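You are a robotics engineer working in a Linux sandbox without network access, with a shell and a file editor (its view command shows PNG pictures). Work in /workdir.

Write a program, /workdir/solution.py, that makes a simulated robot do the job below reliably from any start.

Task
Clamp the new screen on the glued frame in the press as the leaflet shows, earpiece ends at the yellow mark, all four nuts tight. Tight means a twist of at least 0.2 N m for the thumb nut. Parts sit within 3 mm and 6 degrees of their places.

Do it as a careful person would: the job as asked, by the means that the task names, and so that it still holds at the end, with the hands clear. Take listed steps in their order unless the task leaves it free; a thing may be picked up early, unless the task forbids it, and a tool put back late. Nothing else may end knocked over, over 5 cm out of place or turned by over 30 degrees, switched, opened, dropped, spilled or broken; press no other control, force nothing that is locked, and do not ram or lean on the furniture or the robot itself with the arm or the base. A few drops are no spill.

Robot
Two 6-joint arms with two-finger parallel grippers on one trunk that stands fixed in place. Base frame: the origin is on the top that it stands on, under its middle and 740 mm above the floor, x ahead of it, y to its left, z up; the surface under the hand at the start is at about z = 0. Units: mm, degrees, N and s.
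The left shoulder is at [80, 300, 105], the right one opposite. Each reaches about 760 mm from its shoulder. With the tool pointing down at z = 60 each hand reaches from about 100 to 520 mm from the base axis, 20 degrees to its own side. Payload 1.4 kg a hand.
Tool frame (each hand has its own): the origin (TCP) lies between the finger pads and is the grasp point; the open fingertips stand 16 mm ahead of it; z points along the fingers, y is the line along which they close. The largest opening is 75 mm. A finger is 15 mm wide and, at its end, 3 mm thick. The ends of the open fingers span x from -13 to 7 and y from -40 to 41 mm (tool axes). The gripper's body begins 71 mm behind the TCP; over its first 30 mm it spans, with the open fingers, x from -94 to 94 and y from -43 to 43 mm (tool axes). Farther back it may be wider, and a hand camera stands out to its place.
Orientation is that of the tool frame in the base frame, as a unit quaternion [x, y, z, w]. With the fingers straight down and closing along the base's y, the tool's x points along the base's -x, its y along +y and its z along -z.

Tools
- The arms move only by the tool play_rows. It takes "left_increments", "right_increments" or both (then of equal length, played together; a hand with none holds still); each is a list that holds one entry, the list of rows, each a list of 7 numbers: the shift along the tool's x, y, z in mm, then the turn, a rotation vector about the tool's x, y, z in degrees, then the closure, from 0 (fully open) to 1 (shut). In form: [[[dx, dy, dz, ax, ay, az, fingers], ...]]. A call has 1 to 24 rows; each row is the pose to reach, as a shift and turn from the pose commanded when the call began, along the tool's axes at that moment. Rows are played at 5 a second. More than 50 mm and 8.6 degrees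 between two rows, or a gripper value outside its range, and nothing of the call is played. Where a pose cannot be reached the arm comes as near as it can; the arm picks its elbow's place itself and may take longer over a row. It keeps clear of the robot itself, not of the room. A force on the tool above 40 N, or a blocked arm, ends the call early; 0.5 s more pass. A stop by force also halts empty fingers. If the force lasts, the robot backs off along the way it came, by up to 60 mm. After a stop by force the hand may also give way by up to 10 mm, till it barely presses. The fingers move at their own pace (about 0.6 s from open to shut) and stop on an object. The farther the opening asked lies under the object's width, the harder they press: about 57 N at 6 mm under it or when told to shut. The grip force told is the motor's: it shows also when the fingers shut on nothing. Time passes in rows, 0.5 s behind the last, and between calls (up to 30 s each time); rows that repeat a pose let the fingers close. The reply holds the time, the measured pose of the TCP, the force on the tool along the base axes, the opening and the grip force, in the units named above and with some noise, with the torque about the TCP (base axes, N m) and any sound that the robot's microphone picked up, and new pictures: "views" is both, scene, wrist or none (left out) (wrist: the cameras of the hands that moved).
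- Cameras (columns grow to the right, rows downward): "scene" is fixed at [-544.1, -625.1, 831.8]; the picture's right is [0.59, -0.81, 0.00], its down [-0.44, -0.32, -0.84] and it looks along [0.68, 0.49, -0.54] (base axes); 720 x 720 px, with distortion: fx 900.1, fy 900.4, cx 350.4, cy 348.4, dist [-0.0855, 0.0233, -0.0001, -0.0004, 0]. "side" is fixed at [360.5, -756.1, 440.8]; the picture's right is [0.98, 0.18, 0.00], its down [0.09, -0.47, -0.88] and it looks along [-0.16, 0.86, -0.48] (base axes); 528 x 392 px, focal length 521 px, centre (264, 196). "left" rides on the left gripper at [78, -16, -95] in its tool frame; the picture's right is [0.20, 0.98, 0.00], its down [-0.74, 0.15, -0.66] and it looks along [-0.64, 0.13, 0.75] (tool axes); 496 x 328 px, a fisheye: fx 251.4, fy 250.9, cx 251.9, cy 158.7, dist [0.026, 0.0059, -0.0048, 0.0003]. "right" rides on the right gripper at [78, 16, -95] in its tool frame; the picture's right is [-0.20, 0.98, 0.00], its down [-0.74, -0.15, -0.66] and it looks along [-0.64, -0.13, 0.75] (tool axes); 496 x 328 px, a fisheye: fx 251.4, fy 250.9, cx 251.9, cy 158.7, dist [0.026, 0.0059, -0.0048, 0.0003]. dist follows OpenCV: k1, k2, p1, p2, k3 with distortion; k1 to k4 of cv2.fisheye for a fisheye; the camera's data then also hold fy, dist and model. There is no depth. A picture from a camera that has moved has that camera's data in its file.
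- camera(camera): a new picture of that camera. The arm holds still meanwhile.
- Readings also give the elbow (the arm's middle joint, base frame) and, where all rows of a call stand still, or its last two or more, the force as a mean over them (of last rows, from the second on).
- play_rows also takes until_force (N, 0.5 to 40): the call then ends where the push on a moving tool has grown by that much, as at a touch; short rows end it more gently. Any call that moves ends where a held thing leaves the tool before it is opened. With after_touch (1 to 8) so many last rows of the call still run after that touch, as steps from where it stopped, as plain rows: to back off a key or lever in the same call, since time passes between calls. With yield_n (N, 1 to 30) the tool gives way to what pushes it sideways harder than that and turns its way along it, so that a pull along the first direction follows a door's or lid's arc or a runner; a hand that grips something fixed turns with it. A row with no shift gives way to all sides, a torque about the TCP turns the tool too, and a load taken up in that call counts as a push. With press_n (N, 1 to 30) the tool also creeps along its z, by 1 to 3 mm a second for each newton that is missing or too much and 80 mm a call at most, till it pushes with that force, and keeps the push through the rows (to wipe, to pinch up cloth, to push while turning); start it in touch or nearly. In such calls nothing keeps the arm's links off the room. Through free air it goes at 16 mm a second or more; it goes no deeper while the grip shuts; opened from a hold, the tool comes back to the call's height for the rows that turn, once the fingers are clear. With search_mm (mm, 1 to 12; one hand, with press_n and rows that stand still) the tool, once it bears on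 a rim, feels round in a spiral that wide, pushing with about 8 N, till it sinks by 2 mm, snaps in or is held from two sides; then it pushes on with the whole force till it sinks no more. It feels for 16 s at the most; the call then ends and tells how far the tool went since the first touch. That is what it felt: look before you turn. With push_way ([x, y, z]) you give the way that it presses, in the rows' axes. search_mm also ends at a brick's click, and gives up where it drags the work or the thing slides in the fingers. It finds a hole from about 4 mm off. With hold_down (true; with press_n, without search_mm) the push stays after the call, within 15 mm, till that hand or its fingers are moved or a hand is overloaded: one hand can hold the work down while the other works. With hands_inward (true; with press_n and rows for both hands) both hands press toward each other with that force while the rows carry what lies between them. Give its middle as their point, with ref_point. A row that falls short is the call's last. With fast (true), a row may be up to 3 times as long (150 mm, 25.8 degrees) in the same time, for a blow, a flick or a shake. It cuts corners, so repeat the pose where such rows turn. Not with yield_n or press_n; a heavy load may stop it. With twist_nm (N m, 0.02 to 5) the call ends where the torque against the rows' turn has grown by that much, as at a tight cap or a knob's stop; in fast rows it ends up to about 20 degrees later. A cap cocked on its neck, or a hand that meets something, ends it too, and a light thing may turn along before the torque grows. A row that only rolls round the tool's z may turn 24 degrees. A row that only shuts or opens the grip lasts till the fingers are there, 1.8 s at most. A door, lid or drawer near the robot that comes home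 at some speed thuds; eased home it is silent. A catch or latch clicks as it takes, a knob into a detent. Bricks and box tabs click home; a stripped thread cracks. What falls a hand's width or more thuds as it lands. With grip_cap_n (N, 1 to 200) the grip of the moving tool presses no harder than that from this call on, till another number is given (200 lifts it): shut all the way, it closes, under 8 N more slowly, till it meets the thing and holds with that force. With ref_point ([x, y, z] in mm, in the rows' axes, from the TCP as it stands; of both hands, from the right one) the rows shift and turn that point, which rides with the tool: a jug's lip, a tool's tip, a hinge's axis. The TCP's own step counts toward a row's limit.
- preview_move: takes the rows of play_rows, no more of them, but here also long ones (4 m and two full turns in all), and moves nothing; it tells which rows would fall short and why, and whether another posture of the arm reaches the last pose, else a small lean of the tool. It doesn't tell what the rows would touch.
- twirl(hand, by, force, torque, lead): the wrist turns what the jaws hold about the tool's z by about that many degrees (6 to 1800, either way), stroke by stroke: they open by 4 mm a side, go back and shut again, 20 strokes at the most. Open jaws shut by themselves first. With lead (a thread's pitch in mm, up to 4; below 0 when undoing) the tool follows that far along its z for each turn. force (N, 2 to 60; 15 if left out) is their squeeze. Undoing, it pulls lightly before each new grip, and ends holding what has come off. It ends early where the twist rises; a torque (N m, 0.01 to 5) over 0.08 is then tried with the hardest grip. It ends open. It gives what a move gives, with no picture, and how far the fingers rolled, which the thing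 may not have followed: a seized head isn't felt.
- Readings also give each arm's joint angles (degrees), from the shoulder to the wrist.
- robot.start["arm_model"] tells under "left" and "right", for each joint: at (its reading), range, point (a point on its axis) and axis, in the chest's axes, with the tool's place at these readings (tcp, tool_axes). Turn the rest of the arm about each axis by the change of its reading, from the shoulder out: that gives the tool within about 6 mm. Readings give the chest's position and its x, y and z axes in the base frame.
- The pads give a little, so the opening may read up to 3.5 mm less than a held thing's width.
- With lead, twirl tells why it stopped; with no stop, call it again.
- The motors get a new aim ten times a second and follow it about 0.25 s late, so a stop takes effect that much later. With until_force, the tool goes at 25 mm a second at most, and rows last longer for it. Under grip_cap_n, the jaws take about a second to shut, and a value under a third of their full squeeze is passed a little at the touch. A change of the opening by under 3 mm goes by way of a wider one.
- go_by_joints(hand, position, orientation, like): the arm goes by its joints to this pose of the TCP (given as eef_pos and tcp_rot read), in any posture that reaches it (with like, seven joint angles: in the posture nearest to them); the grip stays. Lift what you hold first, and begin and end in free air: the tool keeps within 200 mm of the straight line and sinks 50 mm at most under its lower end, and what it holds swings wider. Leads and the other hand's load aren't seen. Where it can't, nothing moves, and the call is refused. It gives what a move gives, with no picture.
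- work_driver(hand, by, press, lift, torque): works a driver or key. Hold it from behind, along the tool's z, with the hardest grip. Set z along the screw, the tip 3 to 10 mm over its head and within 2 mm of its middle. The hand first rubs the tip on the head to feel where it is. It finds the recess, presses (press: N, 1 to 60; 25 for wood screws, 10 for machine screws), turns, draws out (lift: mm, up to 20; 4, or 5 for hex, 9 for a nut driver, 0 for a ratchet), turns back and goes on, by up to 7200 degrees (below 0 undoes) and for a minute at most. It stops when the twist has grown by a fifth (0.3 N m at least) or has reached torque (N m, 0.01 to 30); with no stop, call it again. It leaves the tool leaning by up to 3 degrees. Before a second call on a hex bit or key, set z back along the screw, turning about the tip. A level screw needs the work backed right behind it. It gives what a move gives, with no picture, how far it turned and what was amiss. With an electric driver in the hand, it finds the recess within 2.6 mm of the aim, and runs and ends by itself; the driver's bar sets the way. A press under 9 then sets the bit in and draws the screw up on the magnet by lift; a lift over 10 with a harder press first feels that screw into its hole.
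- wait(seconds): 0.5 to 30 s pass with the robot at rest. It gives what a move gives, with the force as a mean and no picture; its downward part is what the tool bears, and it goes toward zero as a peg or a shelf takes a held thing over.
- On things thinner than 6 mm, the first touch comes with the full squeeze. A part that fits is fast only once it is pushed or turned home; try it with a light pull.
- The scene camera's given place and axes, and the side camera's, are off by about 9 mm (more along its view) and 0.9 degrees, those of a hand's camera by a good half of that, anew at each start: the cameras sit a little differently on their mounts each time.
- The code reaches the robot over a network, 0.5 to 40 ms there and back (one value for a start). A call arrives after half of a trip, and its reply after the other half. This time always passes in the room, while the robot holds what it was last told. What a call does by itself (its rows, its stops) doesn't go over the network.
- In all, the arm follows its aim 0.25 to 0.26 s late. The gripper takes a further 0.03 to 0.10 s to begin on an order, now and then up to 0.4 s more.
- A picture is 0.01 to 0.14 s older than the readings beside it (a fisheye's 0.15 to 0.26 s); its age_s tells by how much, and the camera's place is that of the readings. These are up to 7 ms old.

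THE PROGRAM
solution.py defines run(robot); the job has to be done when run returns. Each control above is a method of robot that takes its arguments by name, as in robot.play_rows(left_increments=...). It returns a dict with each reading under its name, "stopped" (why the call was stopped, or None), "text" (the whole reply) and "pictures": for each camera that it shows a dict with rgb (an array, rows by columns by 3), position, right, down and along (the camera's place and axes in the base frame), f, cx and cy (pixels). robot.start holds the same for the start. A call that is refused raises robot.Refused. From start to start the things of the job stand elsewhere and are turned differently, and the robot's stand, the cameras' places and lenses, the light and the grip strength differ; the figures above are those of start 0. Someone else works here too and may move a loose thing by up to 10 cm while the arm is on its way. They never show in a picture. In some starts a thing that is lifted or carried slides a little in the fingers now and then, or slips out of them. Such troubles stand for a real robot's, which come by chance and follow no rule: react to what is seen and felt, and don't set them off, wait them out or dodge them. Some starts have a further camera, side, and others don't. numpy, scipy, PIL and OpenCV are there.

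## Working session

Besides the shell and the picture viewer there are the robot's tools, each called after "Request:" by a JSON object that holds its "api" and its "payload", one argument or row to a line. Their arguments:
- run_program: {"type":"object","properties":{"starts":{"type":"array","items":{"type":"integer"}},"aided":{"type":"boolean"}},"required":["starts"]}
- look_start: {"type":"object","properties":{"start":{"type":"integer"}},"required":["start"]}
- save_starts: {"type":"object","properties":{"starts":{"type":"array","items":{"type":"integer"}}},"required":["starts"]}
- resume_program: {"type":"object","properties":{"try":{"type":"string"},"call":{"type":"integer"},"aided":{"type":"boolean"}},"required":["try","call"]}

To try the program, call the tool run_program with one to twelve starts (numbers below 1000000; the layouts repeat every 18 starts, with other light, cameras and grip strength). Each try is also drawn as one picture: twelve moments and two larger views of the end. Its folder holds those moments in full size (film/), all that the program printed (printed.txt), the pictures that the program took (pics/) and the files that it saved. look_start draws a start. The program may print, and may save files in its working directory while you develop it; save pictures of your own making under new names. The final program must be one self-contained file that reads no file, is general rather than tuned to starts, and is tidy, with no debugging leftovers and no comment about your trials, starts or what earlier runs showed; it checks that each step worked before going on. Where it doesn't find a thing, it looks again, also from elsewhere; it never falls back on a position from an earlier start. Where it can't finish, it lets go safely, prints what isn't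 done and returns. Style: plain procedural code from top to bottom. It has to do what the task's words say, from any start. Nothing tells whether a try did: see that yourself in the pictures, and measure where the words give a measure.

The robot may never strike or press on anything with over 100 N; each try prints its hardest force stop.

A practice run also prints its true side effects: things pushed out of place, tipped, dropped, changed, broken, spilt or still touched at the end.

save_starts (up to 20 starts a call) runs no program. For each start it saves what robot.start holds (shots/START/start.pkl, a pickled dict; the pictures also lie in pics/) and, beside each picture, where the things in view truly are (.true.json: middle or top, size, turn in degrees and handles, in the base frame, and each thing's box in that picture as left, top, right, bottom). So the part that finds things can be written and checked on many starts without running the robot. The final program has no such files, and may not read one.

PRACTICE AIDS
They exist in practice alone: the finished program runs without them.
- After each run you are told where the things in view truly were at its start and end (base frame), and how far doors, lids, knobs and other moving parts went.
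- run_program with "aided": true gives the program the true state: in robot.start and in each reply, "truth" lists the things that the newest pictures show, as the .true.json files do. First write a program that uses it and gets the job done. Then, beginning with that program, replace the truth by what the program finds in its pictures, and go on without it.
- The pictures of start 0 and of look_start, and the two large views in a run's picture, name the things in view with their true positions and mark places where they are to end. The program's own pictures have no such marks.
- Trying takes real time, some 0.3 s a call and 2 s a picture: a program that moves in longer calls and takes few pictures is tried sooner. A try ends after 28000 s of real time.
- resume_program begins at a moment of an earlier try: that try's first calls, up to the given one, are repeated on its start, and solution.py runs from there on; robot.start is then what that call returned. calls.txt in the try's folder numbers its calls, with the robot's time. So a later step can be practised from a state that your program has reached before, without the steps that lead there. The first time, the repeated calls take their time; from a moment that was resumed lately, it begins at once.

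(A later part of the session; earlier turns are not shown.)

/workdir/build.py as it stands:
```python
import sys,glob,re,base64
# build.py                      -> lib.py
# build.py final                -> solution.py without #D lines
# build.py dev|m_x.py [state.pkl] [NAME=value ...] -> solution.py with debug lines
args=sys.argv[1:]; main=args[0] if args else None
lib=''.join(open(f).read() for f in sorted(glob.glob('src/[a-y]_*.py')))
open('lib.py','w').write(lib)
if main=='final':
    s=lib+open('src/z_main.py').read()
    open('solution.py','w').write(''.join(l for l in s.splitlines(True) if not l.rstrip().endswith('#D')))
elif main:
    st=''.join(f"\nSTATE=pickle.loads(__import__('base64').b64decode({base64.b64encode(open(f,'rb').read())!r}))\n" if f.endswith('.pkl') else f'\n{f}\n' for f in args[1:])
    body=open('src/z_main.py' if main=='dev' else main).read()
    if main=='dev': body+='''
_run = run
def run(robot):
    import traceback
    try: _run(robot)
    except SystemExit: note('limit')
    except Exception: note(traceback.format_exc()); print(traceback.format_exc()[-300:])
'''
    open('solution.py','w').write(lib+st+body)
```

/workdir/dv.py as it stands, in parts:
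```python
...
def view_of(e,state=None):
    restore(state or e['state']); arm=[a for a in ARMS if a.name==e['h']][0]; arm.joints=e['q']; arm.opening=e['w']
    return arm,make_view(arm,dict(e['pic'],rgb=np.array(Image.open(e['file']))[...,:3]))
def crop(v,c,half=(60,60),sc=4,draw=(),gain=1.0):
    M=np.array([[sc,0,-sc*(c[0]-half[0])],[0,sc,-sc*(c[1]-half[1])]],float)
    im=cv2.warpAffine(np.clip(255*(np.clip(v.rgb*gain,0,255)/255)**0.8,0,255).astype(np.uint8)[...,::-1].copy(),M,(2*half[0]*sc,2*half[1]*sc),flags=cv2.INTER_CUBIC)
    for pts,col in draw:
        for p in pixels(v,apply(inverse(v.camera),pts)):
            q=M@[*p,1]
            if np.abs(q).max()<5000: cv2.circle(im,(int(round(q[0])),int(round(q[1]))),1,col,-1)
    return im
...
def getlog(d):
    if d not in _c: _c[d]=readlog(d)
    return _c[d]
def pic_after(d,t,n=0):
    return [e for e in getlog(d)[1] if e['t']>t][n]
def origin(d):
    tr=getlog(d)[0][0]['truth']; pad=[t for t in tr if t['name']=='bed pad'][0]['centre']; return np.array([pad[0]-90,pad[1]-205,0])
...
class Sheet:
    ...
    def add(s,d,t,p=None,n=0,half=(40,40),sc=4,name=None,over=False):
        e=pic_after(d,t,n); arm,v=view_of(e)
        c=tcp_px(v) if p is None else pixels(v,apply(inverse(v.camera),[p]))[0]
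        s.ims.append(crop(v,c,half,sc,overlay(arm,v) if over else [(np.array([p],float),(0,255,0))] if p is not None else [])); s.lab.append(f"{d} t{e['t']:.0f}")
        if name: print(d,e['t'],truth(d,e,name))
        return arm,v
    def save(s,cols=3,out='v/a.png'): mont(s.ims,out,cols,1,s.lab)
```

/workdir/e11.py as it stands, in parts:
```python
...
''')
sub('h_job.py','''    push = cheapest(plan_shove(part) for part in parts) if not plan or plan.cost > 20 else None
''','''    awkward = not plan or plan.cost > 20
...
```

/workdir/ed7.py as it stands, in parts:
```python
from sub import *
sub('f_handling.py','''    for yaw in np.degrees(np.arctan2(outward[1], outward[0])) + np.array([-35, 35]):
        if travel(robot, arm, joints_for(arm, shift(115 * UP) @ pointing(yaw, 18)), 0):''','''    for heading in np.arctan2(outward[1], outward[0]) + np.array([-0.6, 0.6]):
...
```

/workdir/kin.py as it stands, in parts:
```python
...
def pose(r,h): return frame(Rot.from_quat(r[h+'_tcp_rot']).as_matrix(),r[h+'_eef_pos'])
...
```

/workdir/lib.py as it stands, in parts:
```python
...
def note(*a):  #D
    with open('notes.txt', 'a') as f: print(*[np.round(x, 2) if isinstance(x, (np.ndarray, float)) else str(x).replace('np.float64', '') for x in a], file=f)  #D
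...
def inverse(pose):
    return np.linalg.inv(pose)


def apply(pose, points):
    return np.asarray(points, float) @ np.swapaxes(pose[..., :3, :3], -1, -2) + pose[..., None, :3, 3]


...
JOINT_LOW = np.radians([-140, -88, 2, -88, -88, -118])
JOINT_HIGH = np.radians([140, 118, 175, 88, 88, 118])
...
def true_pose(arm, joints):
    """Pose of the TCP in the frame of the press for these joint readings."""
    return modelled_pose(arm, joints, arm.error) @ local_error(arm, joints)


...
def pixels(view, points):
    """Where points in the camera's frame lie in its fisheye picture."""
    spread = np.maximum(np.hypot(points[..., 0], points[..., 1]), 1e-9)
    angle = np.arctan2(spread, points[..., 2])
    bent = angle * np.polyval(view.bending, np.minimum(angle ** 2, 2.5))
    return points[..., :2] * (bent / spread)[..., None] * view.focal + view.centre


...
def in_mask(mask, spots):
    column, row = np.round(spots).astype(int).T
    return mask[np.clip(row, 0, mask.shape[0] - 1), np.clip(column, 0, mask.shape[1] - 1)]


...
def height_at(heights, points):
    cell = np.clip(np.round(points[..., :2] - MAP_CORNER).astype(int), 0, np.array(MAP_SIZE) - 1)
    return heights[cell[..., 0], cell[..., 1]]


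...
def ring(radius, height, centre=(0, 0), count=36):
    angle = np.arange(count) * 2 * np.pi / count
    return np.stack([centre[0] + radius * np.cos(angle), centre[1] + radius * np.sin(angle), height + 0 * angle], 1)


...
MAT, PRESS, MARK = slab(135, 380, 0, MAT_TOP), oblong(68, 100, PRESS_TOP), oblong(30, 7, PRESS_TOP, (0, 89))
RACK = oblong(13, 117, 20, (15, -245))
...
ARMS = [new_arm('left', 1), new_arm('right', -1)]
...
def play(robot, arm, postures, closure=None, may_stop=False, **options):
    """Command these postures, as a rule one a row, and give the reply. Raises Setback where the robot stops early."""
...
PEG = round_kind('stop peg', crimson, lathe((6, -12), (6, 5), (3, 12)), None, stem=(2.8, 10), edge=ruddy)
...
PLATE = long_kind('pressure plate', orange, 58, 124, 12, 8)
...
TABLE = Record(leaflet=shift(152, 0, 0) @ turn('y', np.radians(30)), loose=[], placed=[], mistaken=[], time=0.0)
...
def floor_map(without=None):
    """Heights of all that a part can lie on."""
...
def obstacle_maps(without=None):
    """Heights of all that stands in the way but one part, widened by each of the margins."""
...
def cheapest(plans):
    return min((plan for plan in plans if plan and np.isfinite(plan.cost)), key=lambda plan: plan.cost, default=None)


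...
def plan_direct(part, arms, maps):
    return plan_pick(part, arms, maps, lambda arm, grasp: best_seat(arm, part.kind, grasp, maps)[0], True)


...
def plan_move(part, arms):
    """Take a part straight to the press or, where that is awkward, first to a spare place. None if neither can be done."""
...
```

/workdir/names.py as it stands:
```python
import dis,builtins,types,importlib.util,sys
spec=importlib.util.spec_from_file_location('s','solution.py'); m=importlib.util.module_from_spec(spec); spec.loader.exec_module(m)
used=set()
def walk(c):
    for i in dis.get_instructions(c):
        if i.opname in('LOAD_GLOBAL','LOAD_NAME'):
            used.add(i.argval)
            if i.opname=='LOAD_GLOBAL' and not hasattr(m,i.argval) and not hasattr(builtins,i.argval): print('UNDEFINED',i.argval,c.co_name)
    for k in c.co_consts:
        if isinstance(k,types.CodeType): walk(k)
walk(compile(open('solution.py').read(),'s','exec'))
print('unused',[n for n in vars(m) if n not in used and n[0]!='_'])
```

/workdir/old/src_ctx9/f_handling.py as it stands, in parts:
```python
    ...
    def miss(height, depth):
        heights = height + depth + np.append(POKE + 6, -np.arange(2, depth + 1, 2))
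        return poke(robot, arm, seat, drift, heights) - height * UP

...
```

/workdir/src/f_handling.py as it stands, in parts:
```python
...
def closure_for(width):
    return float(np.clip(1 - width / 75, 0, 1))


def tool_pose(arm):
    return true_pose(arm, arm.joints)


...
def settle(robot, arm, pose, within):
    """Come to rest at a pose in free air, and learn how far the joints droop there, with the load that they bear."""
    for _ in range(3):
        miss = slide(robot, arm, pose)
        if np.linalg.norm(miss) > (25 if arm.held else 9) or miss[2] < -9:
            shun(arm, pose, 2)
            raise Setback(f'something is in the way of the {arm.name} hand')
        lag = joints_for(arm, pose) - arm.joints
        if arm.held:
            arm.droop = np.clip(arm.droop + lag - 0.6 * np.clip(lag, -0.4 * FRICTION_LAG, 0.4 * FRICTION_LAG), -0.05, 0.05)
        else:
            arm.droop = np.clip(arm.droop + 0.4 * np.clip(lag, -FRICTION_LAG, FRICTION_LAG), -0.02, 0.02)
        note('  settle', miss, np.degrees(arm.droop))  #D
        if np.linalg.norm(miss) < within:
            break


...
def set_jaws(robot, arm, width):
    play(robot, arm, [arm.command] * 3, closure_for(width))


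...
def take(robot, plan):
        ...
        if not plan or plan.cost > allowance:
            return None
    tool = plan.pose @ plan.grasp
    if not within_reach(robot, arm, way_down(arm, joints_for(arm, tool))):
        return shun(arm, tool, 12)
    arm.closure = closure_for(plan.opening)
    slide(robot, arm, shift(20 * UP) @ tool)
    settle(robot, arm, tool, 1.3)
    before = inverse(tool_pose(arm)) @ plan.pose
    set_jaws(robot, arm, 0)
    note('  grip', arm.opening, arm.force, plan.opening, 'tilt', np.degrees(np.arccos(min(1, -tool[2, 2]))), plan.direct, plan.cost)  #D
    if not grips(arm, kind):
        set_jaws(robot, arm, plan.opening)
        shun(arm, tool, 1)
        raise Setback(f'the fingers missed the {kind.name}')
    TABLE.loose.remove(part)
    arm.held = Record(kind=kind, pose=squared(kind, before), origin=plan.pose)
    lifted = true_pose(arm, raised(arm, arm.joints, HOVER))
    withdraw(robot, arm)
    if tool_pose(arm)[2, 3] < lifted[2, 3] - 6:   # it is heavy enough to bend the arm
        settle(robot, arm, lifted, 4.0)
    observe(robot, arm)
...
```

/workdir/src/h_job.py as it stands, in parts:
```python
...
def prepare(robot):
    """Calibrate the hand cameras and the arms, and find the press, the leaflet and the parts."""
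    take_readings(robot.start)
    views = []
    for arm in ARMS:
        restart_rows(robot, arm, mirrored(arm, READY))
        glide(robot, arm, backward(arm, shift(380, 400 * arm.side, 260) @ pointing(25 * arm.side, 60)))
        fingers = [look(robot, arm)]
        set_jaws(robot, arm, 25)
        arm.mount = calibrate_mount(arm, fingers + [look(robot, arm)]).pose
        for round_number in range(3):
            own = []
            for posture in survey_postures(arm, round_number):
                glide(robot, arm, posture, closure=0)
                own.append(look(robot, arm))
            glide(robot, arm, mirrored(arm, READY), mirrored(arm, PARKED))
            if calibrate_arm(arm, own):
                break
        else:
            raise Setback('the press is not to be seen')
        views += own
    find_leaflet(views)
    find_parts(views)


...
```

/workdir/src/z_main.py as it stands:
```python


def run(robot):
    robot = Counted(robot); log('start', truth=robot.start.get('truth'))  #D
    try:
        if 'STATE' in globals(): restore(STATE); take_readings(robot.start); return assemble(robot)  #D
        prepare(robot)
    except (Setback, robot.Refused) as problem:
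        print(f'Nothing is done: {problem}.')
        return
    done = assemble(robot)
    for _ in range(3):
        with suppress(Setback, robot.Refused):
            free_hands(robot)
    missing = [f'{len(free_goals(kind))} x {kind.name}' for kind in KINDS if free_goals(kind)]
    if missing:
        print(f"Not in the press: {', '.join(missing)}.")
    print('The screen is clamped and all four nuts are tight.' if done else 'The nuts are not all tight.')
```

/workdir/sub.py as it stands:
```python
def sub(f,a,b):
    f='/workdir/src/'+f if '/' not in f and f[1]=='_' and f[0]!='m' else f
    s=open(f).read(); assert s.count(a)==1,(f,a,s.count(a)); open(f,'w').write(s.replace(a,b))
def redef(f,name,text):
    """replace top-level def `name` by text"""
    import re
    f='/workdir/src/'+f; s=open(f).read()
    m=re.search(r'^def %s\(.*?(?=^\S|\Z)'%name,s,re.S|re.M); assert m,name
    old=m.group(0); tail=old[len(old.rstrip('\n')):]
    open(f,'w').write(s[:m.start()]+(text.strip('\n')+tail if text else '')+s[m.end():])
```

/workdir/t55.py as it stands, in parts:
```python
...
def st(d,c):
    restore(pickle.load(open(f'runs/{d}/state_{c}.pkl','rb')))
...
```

View /workdir/runs/033_start103/film.png

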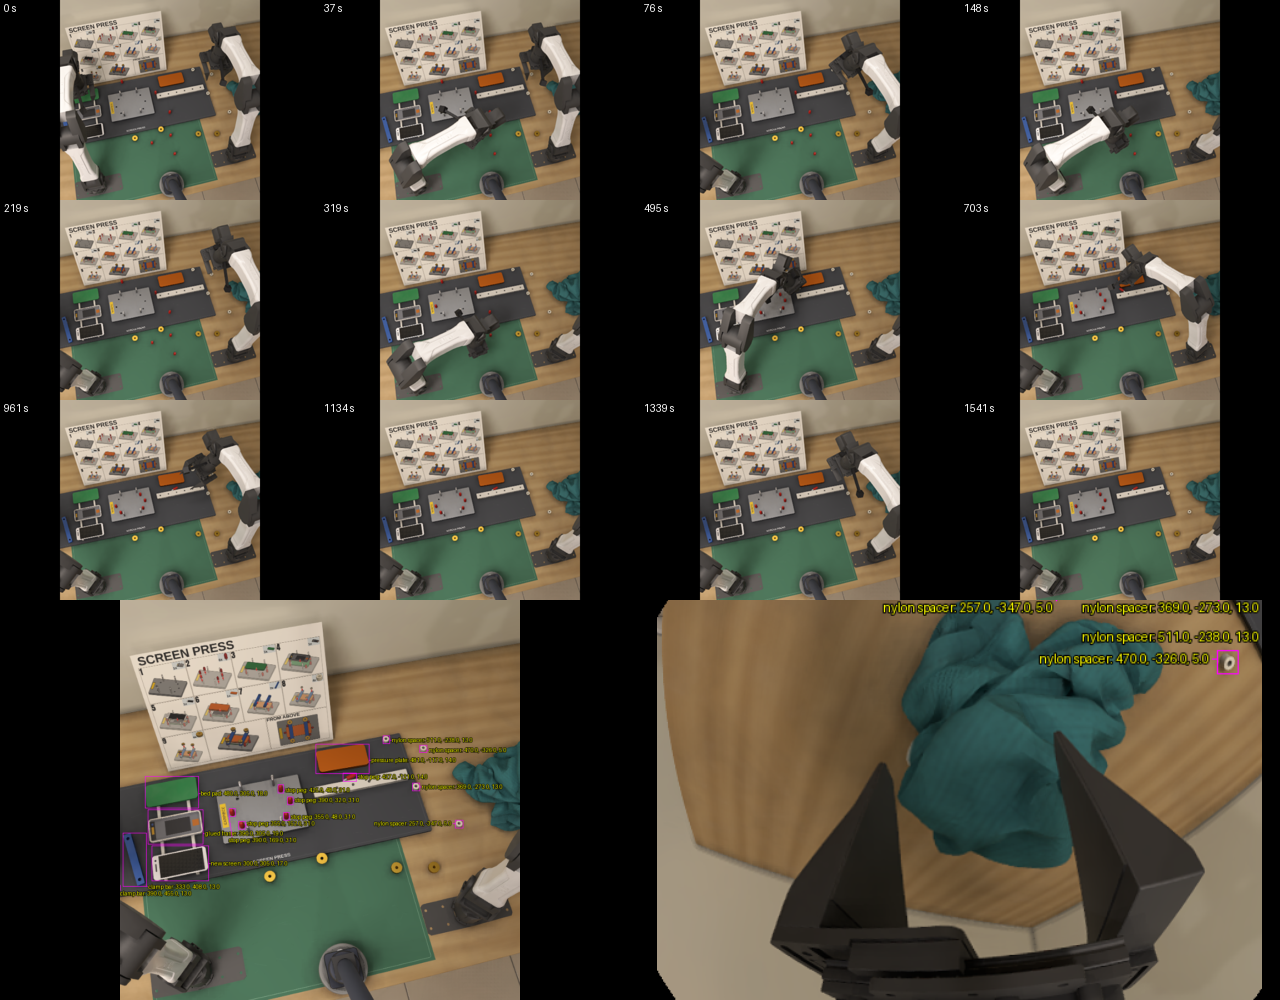

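```bash
cd /workdir && cat > t120.py <<'E'
from t55 import *
import lib
d='033_start112'; L,P=getlog(d); S=Sheet()
for e in L:
    if e['tag']=='play' and 1108<e['t']<1135: print(round(e['t'],1),e['h'],e['T'][:3,3].round(1),e['T'][:3,2].round(2),e['F'],e['w'],[l[:150] for l in e['text'].splitlines() if 'sound' in l or 'hear' in l or 'thud' in l])
S.add(d,1110,p=[-145,-371,4.5],half=(50,50),sc=4)
for n in range(21):
    e=pic_after(d,1128,n); arm,v=view_of(e)
    c=pixels(v,apply(inverse(v.camera),[[-145,-371,4.5]]))[0]
    if 20<c[0]<476 and 20<c[1]<300 and len(S.ims)<3: S.add(d,1128,p=[-145,-371,4.5],n=n,half=(100,100),sc=2)
S.save(3)
for c in (293,313,328,348):
    st('033_start103',c); part=[p for p in TABLE.loose if p.kind is PEG][0]
    plate=[p for p in TABLE.loose if p.kind is PLATE][0]
    print(c,part.pose[:3,3],part.pose[:3,2],plate.pose[:3,3])
    TABLE.loose.remove(plate)
    p=plan_move(part,ARMS); print('  without plate',p and (p.arm.name,p.cost,p.direct))
print(RACK.min(0),RACK.max(0),PLATE.width,PLATE.length,PRESS.min(0),PRESS.max(0))
E
python t120.py; sed -n 1,30p runs/033_start103/notes.txt | grep -v '^  \(travel\|bearings\|settle\|poke\|rehearsed\|pushed\|preview\|held\)' | cut -c1-150
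```

```text
1108.7 left [-54.7  36.5 125. ] [ 0.36  0.11 -0.93] [-0.6  0.1 -0.2] 23.2 []
1114.9 left [ -86.2 -290.2   92.8] [-0.33 -0.46 -0.83] [-0.2  0.1  0.3] 36.0 []
1117.2 left [-136.6 -363.3   66.9] [-0.52 -0.45 -0.73] [-1.7  3.5 -1.1] 36.0 []
1117.9 left [-136.6 -363.3   67. ] [-0.52 -0.45 -0.73] [-0.6  2.  -0.7] 36.0 []
1120.5 left [-140.  -368.    42.7] [-0.47 -0.44 -0.76] [ 0.4 -0.3  1. ] 36.0 []
1122.8 left [-140.7 -367.1   19. ] [-0.47 -0.44 -0.77] [-0.3  0.5 -1.2] 36.0 []
1124.9 left [-140.6 -367.7   17.8] [-0.47 -0.44 -0.76] [0.1 0.2 0.2] 36.0 []
1126.2 left [-139.1 -369.5   18.4] [-0.47 -0.44 -0.76] [0.  0.1 0. ] 0.0 ['heard: thud, thud']
1127.5 left [-148.9 -360.3   19. ] [-0.5  -0.41 -0.76] [-0.9  1.   0.1] 36.1 []
1128.8 left [-150.9 -358.4   19.6] [-0.51 -0.4  -0.76] [-1.1  1.4  1.3] 43.7 []
1130.4 left [-151.1 -357.6   64.4] [-0.51 -0.41 -0.76] [-1.   2.2 -0.5] 43.7 []
293 [  71.17 -139.59   14.08] [ 0.85  0.53 -0.01] [  89.62 -214.08   14.  ]
  without plate ('right', np.float64(17.57657498853645), False)
313 [  46.46 -158.48   14.29] [0.76 0.66 0.01] [  89.62 -214.08   14.  ]
  without plate ('right', np.float64(19.829153060403176), False)
328 [  51.36 -169.64   13.87] [0.85 0.53 0.  ] [  89.62 -214.08   14.  ]
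  without plate ('right', np.float64(17.934308979339974), False)
348 [  39.34 -226.95   14.04] [ 0.33 -0.94  0.  ] [  89.62 -214.08   14.  ]
  without plate None
[   2. -362.   20.] [  28. -128.   20.] 58 124 [ -68. -100.   24.] [ 68. 100.  24.]
== call 54 t 93.6 14:01:51 cpu 19
stop peg left [-200.46  -58.29   22.  ] 1.0 True 0.56
  close fit [-0.99 -1.52  0.  ] ((0.86), (1.0), (1.0))
  grip 10.5 [ 0.2 -0.6  0.9] 32.0 tilt 7.0 True 0.04
  goal [ 0.  68.5 36. ] 0.0
  stop: stopped in row 8 (left hand): the held thing left the tool; the commanded pose is now the measured one []
SETBACK the left arm did not get through: stopped in row 8 (left hand): the held thing left the tool; the commanded pose is now the measured one
== call 69 t 146.4 14:03:14 cpu 31
```

View /workdir/v/a.png

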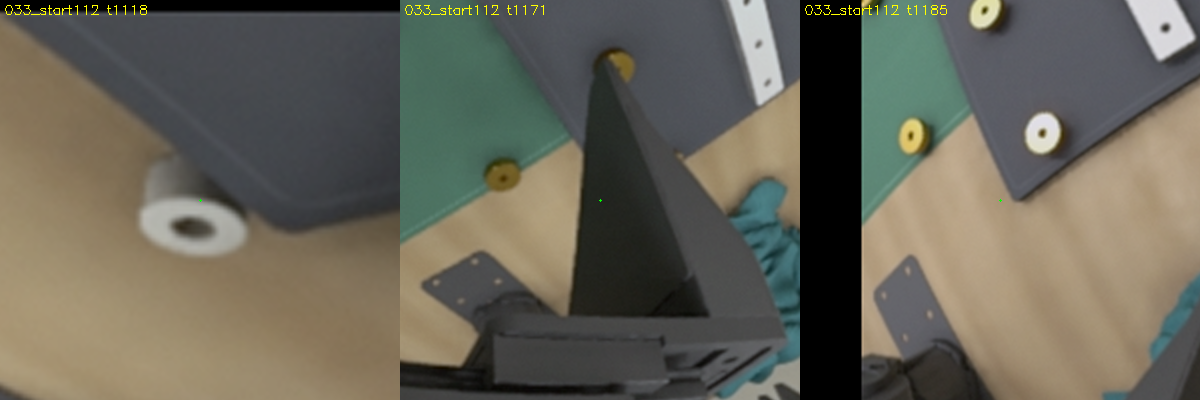

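```bash
cd /workdir && cat > t121.py <<'E'
from t55 import *
d='032_start49'; L,P=getlog(d); o=origin(d); prev=None
for e in L:
    if e['tag']=='play' and e['t']<520 and e.get('truth'):
        s=[((np.array(t['centre'])-o).round().tolist(),t['tilt']) for t in e['truth'] if 'peg' in t['name'] and np.linalg.norm(np.array(t['centre'])[:2]-o[:2]-[45,-130])<50]
        if s!=prev and s: print(round(e['t'],1),e['h'],e['T'][:3,3].round(),s); prev=s
d='033_start103'; L,P=getlog(d); S=Sheet(); last=-100
for i,e in enumerate(P):
    if e['t']>500 or e['t']<last+22 or e['t']<30: continue
    arm,v=view_of(e,P[30]['state'] if e['t']<94 else None); q=apply(inverse(v.camera),[[32,-124,25]]); c=pixels(v,q)[0]
    if in_mask(v.free,c[None])[0] and np.linalg.norm(q)<330:
        S.ims.append(crop(v,c,(40,40),3)); S.lab.append(f"t{e['t']:.0f}"); last=e['t']
S.save(6)
E
python t121.py; grep -v '^  \(travel\|bearings\|settle\|poke\|rehearsed\|pushed\|preview\|held\)' runs/032_start49/notes.txt | cut -c1-150 | sed -n 1,90p | grep -v "sits\|goal"
```

```text
3.3 left [380. 398. 260.] [([30.0, -126.0, 26.0], 2)]
163.4 left [ 0. 66. 43.] [([31.0, -125.0, 26.0], 2)]
164.1 left [ 0. 67. 43.] [([31.0, -125.0, 26.0], 3)]
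217.6 left [ -3. -67.  50.] [([65.0, -144.0, 14.0], 90)]
== call 54 t 94.3 08:41:49 cpu 15
stop peg left [-200.58  -58.32   22.  ] 1.0 True 0.56
  close fit [-0.98 -1.29  0.  ] ((0.89), (0.98), (1.0))
  grip 10.8 [-0.2 -0.2 -0.5] 32.0 tilt 7.0 True 0.02
== call 80 t 167.6 08:43:23 cpu 25
stop peg left [-269.68 -145.09   22.  ] 1.0 True 0.89
  close fit [ 0.75 -2.08  0.  ] ((0.9), (1.0), (1.0))
  grip 10.4 [ 0.1 -0.2 -0.2] 32.0 tilt 7.0 True 0.35
== call 116 t 252.1 08:44:50 cpu 33
stop peg left [-184.63 -146.46   22.  ] 1.0 True 1.43
  close fit [-0.29 -2.3   0.  ] ((0.83), (1.0), (1.0))
  grip 10.5 [ 0.9 -1.   0.2] 32.0 tilt 0.0 True 0.98
== call 138 t 293.4 08:45:38 cpu 40
stop peg left [ -78.68 -167.73   30.  ] 1.0 True 1.82
  close fit [-0.99 -1.11  0.  ] ((0.92), (1.0), (1.0))
  grip 10.7 [-0.4  0.4 -0.2] 32.0 tilt 0.0 True 1.29
== call 162 t 340.0 08:46:26 cpu 47
stop peg left [125.04  21.84  30.  ] 1.0 True 2.49
  close fit [-1.31  0.24  0.  ] ((0.89), (1.0), (1.0))
  grip 10.6 [-1.3  0.5 -0.3] 32.0 tilt 0.0 True 1.89
== call 187 t 389.8 08:47:12 cpu 51
stop peg left [  32.06 -124.55   30.  ] 1.0 True 2.79
  close fit [ 0.03 -7.29 -3.71] ((0.27), (0.0), (-0.01))
SETBACK the stop peg is not where it was
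== call 190 t 396.1 08:47:24 cpu 53
== call 239 t 485.4 08:49:05 cpu 67
  close fit [ 0.02  0.31 -0.24] ((0.81), (0.91), (0.0))
rake stop peg [  70.41 -140.42   14.33] None
shove stop peg right [  70.41 -140.42   14.33] [-41.3  -28.18   0.  ] 16.84
  close fit [-0.68 -0.77  0.24] ((0.76), (1.0), (0.02))
  shoved 16.49 0.0 [0.7 0.8 0.3]
  shoved 9.95 16.49 [3.3 0.9 1.2]
  shoved -14.45 26.44 [1.2 0.2 1.4]
  close fit [ 15.72 -15.92  -3.62] ((0.68), (0.0), (0.01))
SETBACK the stop peg is not where it was
== call 259 t 588.5 08:51:40 cpu 134
== call 307 t 675.5 08:53:02 cpu 143
stop peg left [128.12 585.     5.49] -0.01 False 17.12
  close fit [-10.48 -21.6   16.51] ((0.31), (0.99), (1.0))
SETBACK the stop peg is not where it was
== call 311 t 702.8 08:53:40 cpu 156
== call 359 t 788.9 08:54:56 cpu 166
rake stop peg [  51.74 -155.34   14.55] None
shove stop peg right [  51.74 -155.34   14.55] [-10.76 -48.83   0.  ] 16.83
  close fit [ 1.53 -0.9  -1.66] ((0.71), (1.0), (-0.01))
  shoved 9.62 0.0 [0.6 0.9 1.8]
  shoved 0.06 9.62 [-0.2  0.8  2. ]
  close fit [ 10.95  11.74 -16.3 ] ((0.61), (1.0), (0.01))
== call 374 t 849.6 08:56:18 cpu 201
  close fit [-2.63 -0.72  0.48] ((0.79), (1.0), (-0.01))
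rake stop peg [  51.09 -194.04   14.18] None
shove stop peg right [  51.09 -194.04   14.18] [ 2.5  24.88  0.  ] 19.0
  close fit [3.13 0.95 0.58] ((0.47), (0.98), (0.06))
== call 381 t 919.2 08:58:28 cpu 259
  close fit [-3.18 -1.28 -0.46] ((0.82), (1.0), (-0.01))
rake stop peg [  51.04 -194.37   14.3 ] None
shove stop peg right [  51.04 -194.37   14.3 ] [ 2.65 24.86  0.  ] 19.0
  close fit [2.94 2.17 0.51] ((0.49), (1.0), (0.03))
  shoved 1.78 0.0 [-1.1 -0.4 -0.7]
  close fit [ 50.53 -23.04 -15.72] ((0.38), (0.02), (-0.0))
SETBACK the stop peg is not where it was
== call 398 t 1010.6 09:01:25 cpu 325
== call 447 t 1099.3 09:02:43 cpu 340
rake stop peg [  50.64 -147.98   14.51] None
stop peg right [  50.64 -147.98   14.51] 0.01 False 22.55
  close fit [ 0.39  0.64 -0.11] ((0.8), (0.83), (0.02))
  grip 10.7 [-0.2 -0.4  0.3] 22.0 tilt 35.0 False 22.02
  set down 8.04 [ -80. -150.   14.] 0.0
  close fit [-3.9   0.49  0.46] ((0.77), (0.79), (0.02))
== call 469 t 1197.6 09:05:02 cpu 391
stop peg left [ -83.9  -149.51   14.46] 0.02 True 5.59
  close fit [-0.06 -0.47 -0.32] ((0.84), (0.98), (-0.03))
  grip 10.6 [-0.2 -0.4  0.3] 32.0 tilt 51.0 True 7.63
== call 496 t 1251.2 09:05:39 cpu 393
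```

View /workdir/v/a.png

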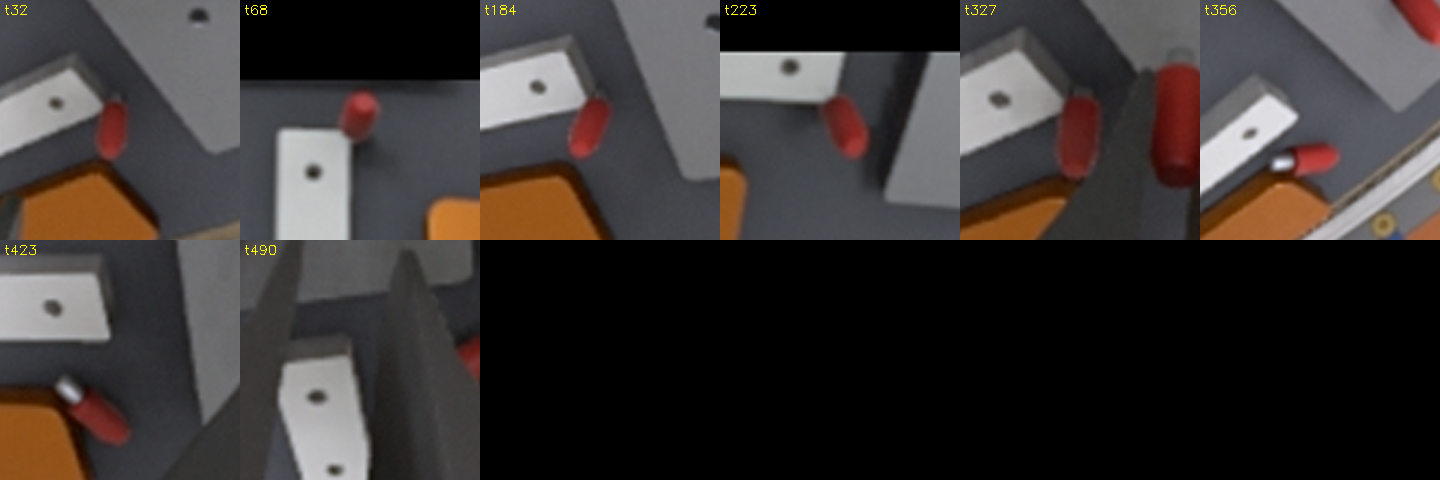

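```bash
cd /workdir && python - <<'E'
from sub import *
redef('f_handling.py','set_jaws','''def set_jaws(robot, arm, width, most_force=200):
    play(robot, arm, [arm.command] * 3, closure_for(width), grip_cap_n=most_force)
''')
sub('f_handling.py',"""    before = inverse(tool_pose(arm)) @ plan.pose
    set_jaws(robot, arm, 0)
""","""    before = inverse(tool_pose(arm)) @ plan.pose
    if kind.round and plan.cost > GENTLE_FROM:   # met off its middle with the full squeeze, it would shoot away
        set_jaws(robot, arm, 0, 6)
        note('  gently', arm.opening, TABLE.time)  #D
    set_jaws(robot, arm, 0)
""".replace('GENTLE_FROM','2'))
redef('h_job.py','choose','''def propped(part):
    """Whether a peg stands against a step, from where the work in the press could shake it over into a gap."""
    return part.kind is PEG and np.ptp(height_at(floor_map(), ring(8, 0, part.pose[:2, 3]))) > 3


def choose(parts):
    """The plan for the part to be moved next. One that lies on its side goes first, while it has the choice of places."""
    lying = cheapest(plan_move(part, ARMS) for part in parts if abs(part.pose[2, 2]) < 0.5)
    if lying and lying.cost < 24:
        return lying
    plans = filter(None, (plan_direct(part, ARMS, obstacle_maps(part)) for part in parts))
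    first = min(plans, key=lambda plan: plan.cost - 5 * propped(plan.part), default=None)
    return plan_move(first.part, ARMS) if first else cheapest(plan_move(part, ARMS) for part in parts)
''')
E
python build.py; grep -v '^  \(travel\|bearings\|poke\|rehearsed\|pushed\|preview\|held\)' runs/033_start102/notes.txt | cut -c1-150 | grep -B7 -A1 "SETBACK\(.*in the way\|.*missed\)"; for s in 107 111 112; do grep -v '^  \(travel\|bearings\|poke\|rehearsed\|pushed\|preview\)' runs/033_start$s/notes.txt | cut -c1-170 | grep -B6 "SETBACK.*\(bar\|plate\)"; done; grep -h "^  peg" runs/033_*/notes.txt | awk '{gsub(/[\[\]]/," "); d=sqrt($4*$4+$5*$5+$6*$6); if(d>2) print}'; grep -c straighten runs/033_*/notes.txt | grep -v ":0"
```

```text
  close fit [-0.39  3.53  0.  ] ((0.9), (0.6), (1.0))
  settle [-0.21 -4.58 -1.28] [-0.1  -0.03  0.07 -0.07  0.17 -0.1 ]
  settle [-0.71 -4.78 -1.43] [-0.2  -0.05  0.14 -0.12  0.34 -0.11]
  settle [ 1.55 -3.59 -0.14] [-0.3  -0.1   0.15 -0.3   0.5  -0.08]
  grip 13.8 [ 0.6 -0.4 -0.1] 36.0 tilt 44.0 True 4.72
  goal [52.  38.  65.5] inf
  set down 2.81 [-100.      0.     14.42] 0.97
SETBACK something is in the way of the right hand
== call 565 t 1047.1 14:20:22 cpu 96
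  set down 2.81 [-100.      0.     14.42] 0.97
SETBACK something is in the way of the right hand
== call 571 t 1057.9 14:20:35 cpu 100
  set down 2.82 [-100.      0.     14.42] 0.97
SETBACK something is in the way of the right hand
== call 577 t 1068.5 14:20:50 cpu 103
--
  threaded 152.0 84.23 0.3 [-3.8  1.7 -5.4] 24.4
  sits [0.13 0.33 4.39] [-0.94 -0.23  0.26] 0.68 162 0.99
== call 739 t 1387.4 14:26:27 cpu 127
thumb nut left [-176.73 -312.48   10.  ] 1.0 True 2.33
  close fit [-1.84 -0.02  0.  ] ((0.83), (1.0), (1.0))
  settle [-0.79  0.46  0.66] [-0.04 -0.03 -0.02  0.11 -0.03  0.01]
  grip 0.0 [ 0.4 -1.6  0.7] 46.0 tilt 28.0 True 1.8
SETBACK the fingers missed the thumb nut
== call 747 t 1402.5 14:26:42 cpu 129
  peg [ 35.5 -52. ] [ 0.75 -0.22  0.23] 0.91 73 0.98 0.91 1.49
== call 310 t 593.5 14:12:16 cpu 91
pressure plate right [  98.3  -295.19   14.  ] 1.0 True 2.28
  close fit [0.06 0.52 0.  ] ((0.89), (1.0), (1.0))
  settle [ 0.58 -0.09 -0.9 ] [-0.01  0.08 -0.04 -0.02 -0.02 -0.05]
  grip 57.4 [ 1.  -0.2  0.4] 75 tilt 14.0 True 1.74
SETBACK the pressure plate has slipped from the fingers
--
  sits [0.47 0.23 0.87] [-0.29  0.82 -0.23] 0.67 123 1.0
== call 426 t 804.0 14:16:02 cpu 101
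clamp bar left [  0.16 354.72  13.  ] 1.0 True 1.84
  close fit [-0.74  1.06  0.  ] ((0.8), (1.0), (1.0))
  settle [-0.37 -0.67  0.13] [-0.06 -0.08  0.06 -0.02 -0.02 -0.05]
  grip 16.8 [0.  0.3 0.8] 38 tilt 28.0 True 1.32
SETBACK the clamp bar has slipped from the fingers
== call 434 t 816.9 14:16:16 cpu 102
  sits [0. 0. 0.] [0. 0. 0.] 0.0 259 0.0
== call 482 t 900.7 14:17:45 cpu 110
clamp bar left [ -3.02 360.33  13.  ] 1.0 True 1.83
  close fit [0. 0. 0.] ((0.0), (0.0), (1.0))
SETBACK the clamp bar is not where it was
  settle [-1.04 -0.38 -0.28] [-0.06 -0.15  0.25 -0.09  0.04  0.06]
  held 149 160 0.75 [ 0.07  0.01 -0.18 -0.03  0.14  0.14] slid 0.75 [ 0.16 -0.02 -0.39 -0.03  0.26  0.12] 
  sits [0.34 0.49 0.55] [1.68 1.68 0.1 ] 0.76 123 1.0
== call 347 t 635.5 14:12:51 cpu 65
clamp bar left [  0.11 305.15  13.  ] 1.0 True 0.65
  close fit [0. 0. 0.] ((0.0), (0.0), (1.0))
SETBACK the clamp bar is not where it was
clamp bar left [  0.14 355.64  13.  ] 1.0 True 0.56
  close fit [-0.27 -0.1   0.  ] ((0.9), (1.0), (1.0))
  settle [-1.44  0.3   0.48] [ 0.1  -0.14  0.15 -0.07  0.06 -0.03]
  settle [-1.13  0.48  0.48] [ 0.16 -0.25  0.26 -0.11  0.05  0.01]
  settle [-1.02  0.17  0.47] [ 0.19 -0.33  0.33 -0.11  0.02 -0.03]
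  grip 17.2 [1.  0.1 0.5] 38 tilt 7.0 True 0.02
SETBACK the clamp bar has slipped from the fingers
  peg    0.  -68.5    0.03 -2.47  1.53  0.84 95 0.87 0.84 5.6
runs/033_start102/notes.txt:1
```

```bash
cd /workdir && python - <<'E'
from t55 import *
d='033_start102'; L,P=getlog(d)
st(d,565); arm=ARMS[1]
for e in L:
    if e['tag']=='play' and 1025<e['t']<1085: print(round(e['t'],1),e['h'],e['T'][:3,3].round(1),'cmd',true_pose(arm,e['cmd'])[:3,3].round(),e['T'][:3,2].round(2),e['F'],e['w'],np.degrees(e['cmd']-e['q']).round(1),np.degrees(e['cmd']).round())
print(np.degrees(JOINT_LOW),np.degrees(JOINT_HIGH))
E
awk '/== call 577/,/== call 6[0-9][0-9]/' runs/033_start102/notes.txt | head -12 | cut -c1-150; python build.py dev MOST=2; python names.py
```

```text
1025.8 right [  42.9 -379.2   26.6] cmd [  42. -384.   26.] [ 0.02  0.7  -0.71] [ 0.5 -0.6 -0.5] 36.0 [-0.4 -0.1  0.2 -0.2  0.7 -0.2] [  -9.   34.   89.   71.  -42. -102.]
1028.0 right [  43.4 -379.    26.8] cmd [  42. -385.   26.] [ 0.02  0.7  -0.71] [ 0.7 -0.6 -0.1] 36.0 [-0.5 -0.1  0.3 -0.2  0.9 -0.1] [  -9.   34.   89.   70.  -42. -102.]
1030.3 right [  41.2 -380.2   25.5] cmd [  42. -386.   25.] [ 0.01  0.7  -0.71] [1.6 0.4 0.2] 36.0 [-0.5 -0.2  0.2 -0.6  0.8 -0. ] [  -9.   34.   89.   70.  -41. -102.]
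1031.6 right [  41.4 -380.3   25.3] cmd [  42. -386.   25.] [ 0.01  0.7  -0.71] [ 0.6 -0.4 -0.1] 13.8 [-0.5 -0.2  0.2 -0.6  0.8 -0. ] [  -9.   34.   89.   70.  -41. -102.]
1033.2 right [  42.8 -379.6   70.5] cmd [  43. -385.   78.] [ 0.01  0.7  -0.71] [ 0.7  0.9 -0.4] 13.8 [-0.4 -1.2  0.1 -0.1  0.7 -0.3] [  -9.   31.   81.   81.  -42. -102.]
1033.9 right [  42.9 -379.6   70.5] cmd [  43. -385.   78.] [ 0.01  0.7  -0.71] [ 0.7 -1.6  0.2] 13.8 [-0.4 -1.2  0.1 -0.1  0.7 -0.3] [  -9.   31.   81.   81.  -42. -102.]
1042.6 right [-98.1  -0.2 145.2] cmd [-98.  -4. 137.] [ 0.48  0.59 -0.65] [0.  0.7 1.3] 13.8 [ 0.2 -0.1  1.9 -1.5  1.   0. ] [ 60.  11. 101.  24.   9.   6.]
1043.7 right [-99.1  -1.2  84.3] cmd [-99.  -6.  70.] [ 0.49  0.59 -0.64] [1.1 0.3 0.1] 13.8 [ 0.1  1.2  1.5 -1.5  0.9 -0. ] [ 60.  14. 113.   9.   9.   6.]
1044.4 right [-99.2  -1.3  84.1] cmd [-99.  -6.  70.] [ 0.49  0.59 -0.64] [ 0.8 -0.4  1.2] 13.8 [ 0.1  1.1  1.5 -1.6  0.9 -0. ] [ 60.  14. 113.   9.   9.   6.]
1047.1 right [-100.3    0.3   55. ] cmd [-99.  -4.  44.] [ 0.49  0.59 -0.64] [0.1 0.  0. ] 13.8 [-0.3  1.   0.8 -0.7  0.5 -0.1] [ 60.  17. 116.   3.   9.   6.]
1048.6 right [-100.2    2.1  108.3] cmd [-99.   1. 109.] [ 0.49  0.6  -0.63] [ 0.9 -0.3 -0.5] 13.8 [-0.1 -0.1  0.  -0.   0.2 -0.2] [ 61.  12. 108.  14.   8.   6.]
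1049.3 right [-100.2    2.2  108.5] cmd [-99.   1. 109.] [ 0.49  0.61 -0.63] [ 0.5 -0.5 -1.4] 13.8 [-0.  -0.  -0.   0.1  0.3 -0.2] [ 61.  12. 108.  14.   8.   6.]
1054.5 right [-104.9    2.2   78.9] cmd [-103.   -0.   69.] [ 0.74  0.16 -0.65] [-0.1 -0.7 -0.5] 13.8 [-0.1  1.2  0.4 -0.4  0.7  0.3] [69. 25. 95. 33. 41. 46.]
1055.3 right [-105.1    2.2   79. ] cmd [-103.   -0.   69.] [ 0.74  0.16 -0.65] [ 0. -1. -1.] 13.8 [-0.1  1.2  0.5 -0.5  0.7  0.3] [69. 25. 95. 33. 41. 46.]
1057.9 right [-104.3    3.6   53.1] cmd [-104.    0.   44.] [ 0.75  0.15 -0.65] [-0.7 -0.9  0.2] 13.8 [-0.2  0.7  1.1 -1.2  0.5 -0.4] [69. 26. 99. 28. 41. 46.]
1059.5 right [-104.4    5.7  106.1] cmd [-105.    5.  107.] [ 0.74  0.16 -0.65] [0.8 0.5 0. ] 13.8 [-0.1 -0.4  0.6 -0.6  0.2 -0.1] [69. 23. 90. 39. 40. 46.]
1060.2 right [-104.3    5.6  106. ] cmd [-105.    5.  107.] [ 0.74  0.16 -0.65] [ 0.5  0.2 -0.9] 13.8 [-0.1 -0.4  0.6 -0.6  0.2 -0.1] [69. 23. 90. 39. 40. 46.]
1065.1 right [-104.6    3.9   79.8] cmd [-103.    1.   68.] [ 0.71 -0.24 -0.67] [ 0.5 -3.5 -0.2] 13.8 [-0.   0.9  1.4 -0.9  1.2  0.6] [71. 45. 60. 79. 50. 89.]
1065.8 right [-104.4    4.7   80. ] cmd [-103.    1.   68.] [ 0.71 -0.23 -0.66] [ 0.7 -0.6 -0.5] 13.8 [-0.   0.8  1.5 -0.8  1.1  0.6] [71. 45. 60. 79. 50. 89.]
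1068.5 right [-104.2    5.1   52.9] cmd [-102.    1.   44.] [ 0.71 -0.24 -0.66] [ 0.6 -1.4 -0.2] 13.8 [-0.2  0.4  1.6 -1.2  0.6 -0.1] [70. 45. 65. 73. 50. 88.]
1070.0 right [-104.     7.2  105.3] cmd [-103.    5.  100.] [ 0.71 -0.23 -0.66] [-0.5 -2.  -1.3] 13.8 [-0.1  0.4  0.6 -0.   0.1  0.2] [71. 45. 52. 85. 49. 88.]
1070.7 right [-104.1    7.2  110.4] cmd [-103.    5.  100.] [ 0.71 -0.23 -0.66] [0.8 0.5 1.1] 13.8 [-0.1  0.5  1.6 -0.9  0.2  0.3] [71. 45. 52. 85. 49. 88.]
1079.6 right [-189.7  -86.5   71.6] cmd [-188.  -90.   68.] [-0.15 -0.01 -0.99] [-0.9  0.6  0.3] 13.8 [-0.4 -0.4  1.4 -1.1  0.2 -0. ] [ 64.  30.  80.  79.  -7. -38.]
1083.4 right [-233.  -67.   66.] cmd [-231.  -70.   63.] [-0.57  0.2  -0.79] [-0.6  0.8  0.3] 13.8 [-0.6 -0.2  1.2 -1.  -0.1 -0.3] [  60.   22.   94.   76.  -36. -104.]
1084.1 right [-233.   -67.    65.9] cmd [-231.  -70.   63.] [-0.57  0.2  -0.79] [0.3 1.  0. ] 13.8 [-0.6 -0.3  1.4 -1.1 -0.1 -0.2] [  60.   22.   94.   76.  -36. -104.]
[-140.  -88.    2.  -88.  -88. -118.] [140. 118. 175.  88.  88. 118.]
== call 577 t 1068.5 14:20:50 cpu 103
  held 47 87 0.45 [-0.2  -0.08 -0.06 -0.02  0.09 -0.  ] slid 0.6 [ 2.86  0.12  2.29  0.01 18.21  0.02] SLID
  bearings 186 206 [0.49 0.69 0.11] [ 0.06 -0.19 -0.03]
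  set down 2.36 [-230.    -70.      6.42] 0.97
  travel right 0.0 1
  held 35 74 0.39 [ 0.28  0.08  0.16 -0.   -0.63  0.02] slid 0.48 [ 1.06  0.12  3.87 -0.02 26.79  0.06] 
  bearings 0 5 [0.49 0.69 0.11] [ 0.06 -0.19 -0.03]
  settle [ 2.78 -3.65 -7.45] [-0.4   0.37  0.77 -0.74  0.37  0.08]
  settle [ 1.16 -1.71 -2.09] [-0.57  0.48  0.81 -0.7   0.44  0.11]
  settle [ 0.18  0.02 -0.58] [-0.56  0.52  0.8  -0.7   0.49  0.05]
  settle [ 0.75 -1.15 -2.12] [-0.64  0.63  0.84 -0.72  0.54  0.03]
  settle [-0.92 -0.71 -0.78] [-0.62  0.64  0.91 -0.71  0.53 -0.  ]
UNDEFINED STATE run
unused ['MOST']
```

```bash
cd /workdir && python - <<'E'
from sub import *
sub('f_handling.py',"if np.linalg.norm(miss) > (25 if arm.held else 9) or miss[2] < -9:","if np.linalg.norm(miss) > (25 if arm.held else 9) or (miss[2] < -9 and arm.force[2] > 2.5):")
E
python build.py dev MOST=2; python names.py
```

```text
UNDEFINED STATE run
unused ['MOST']
```

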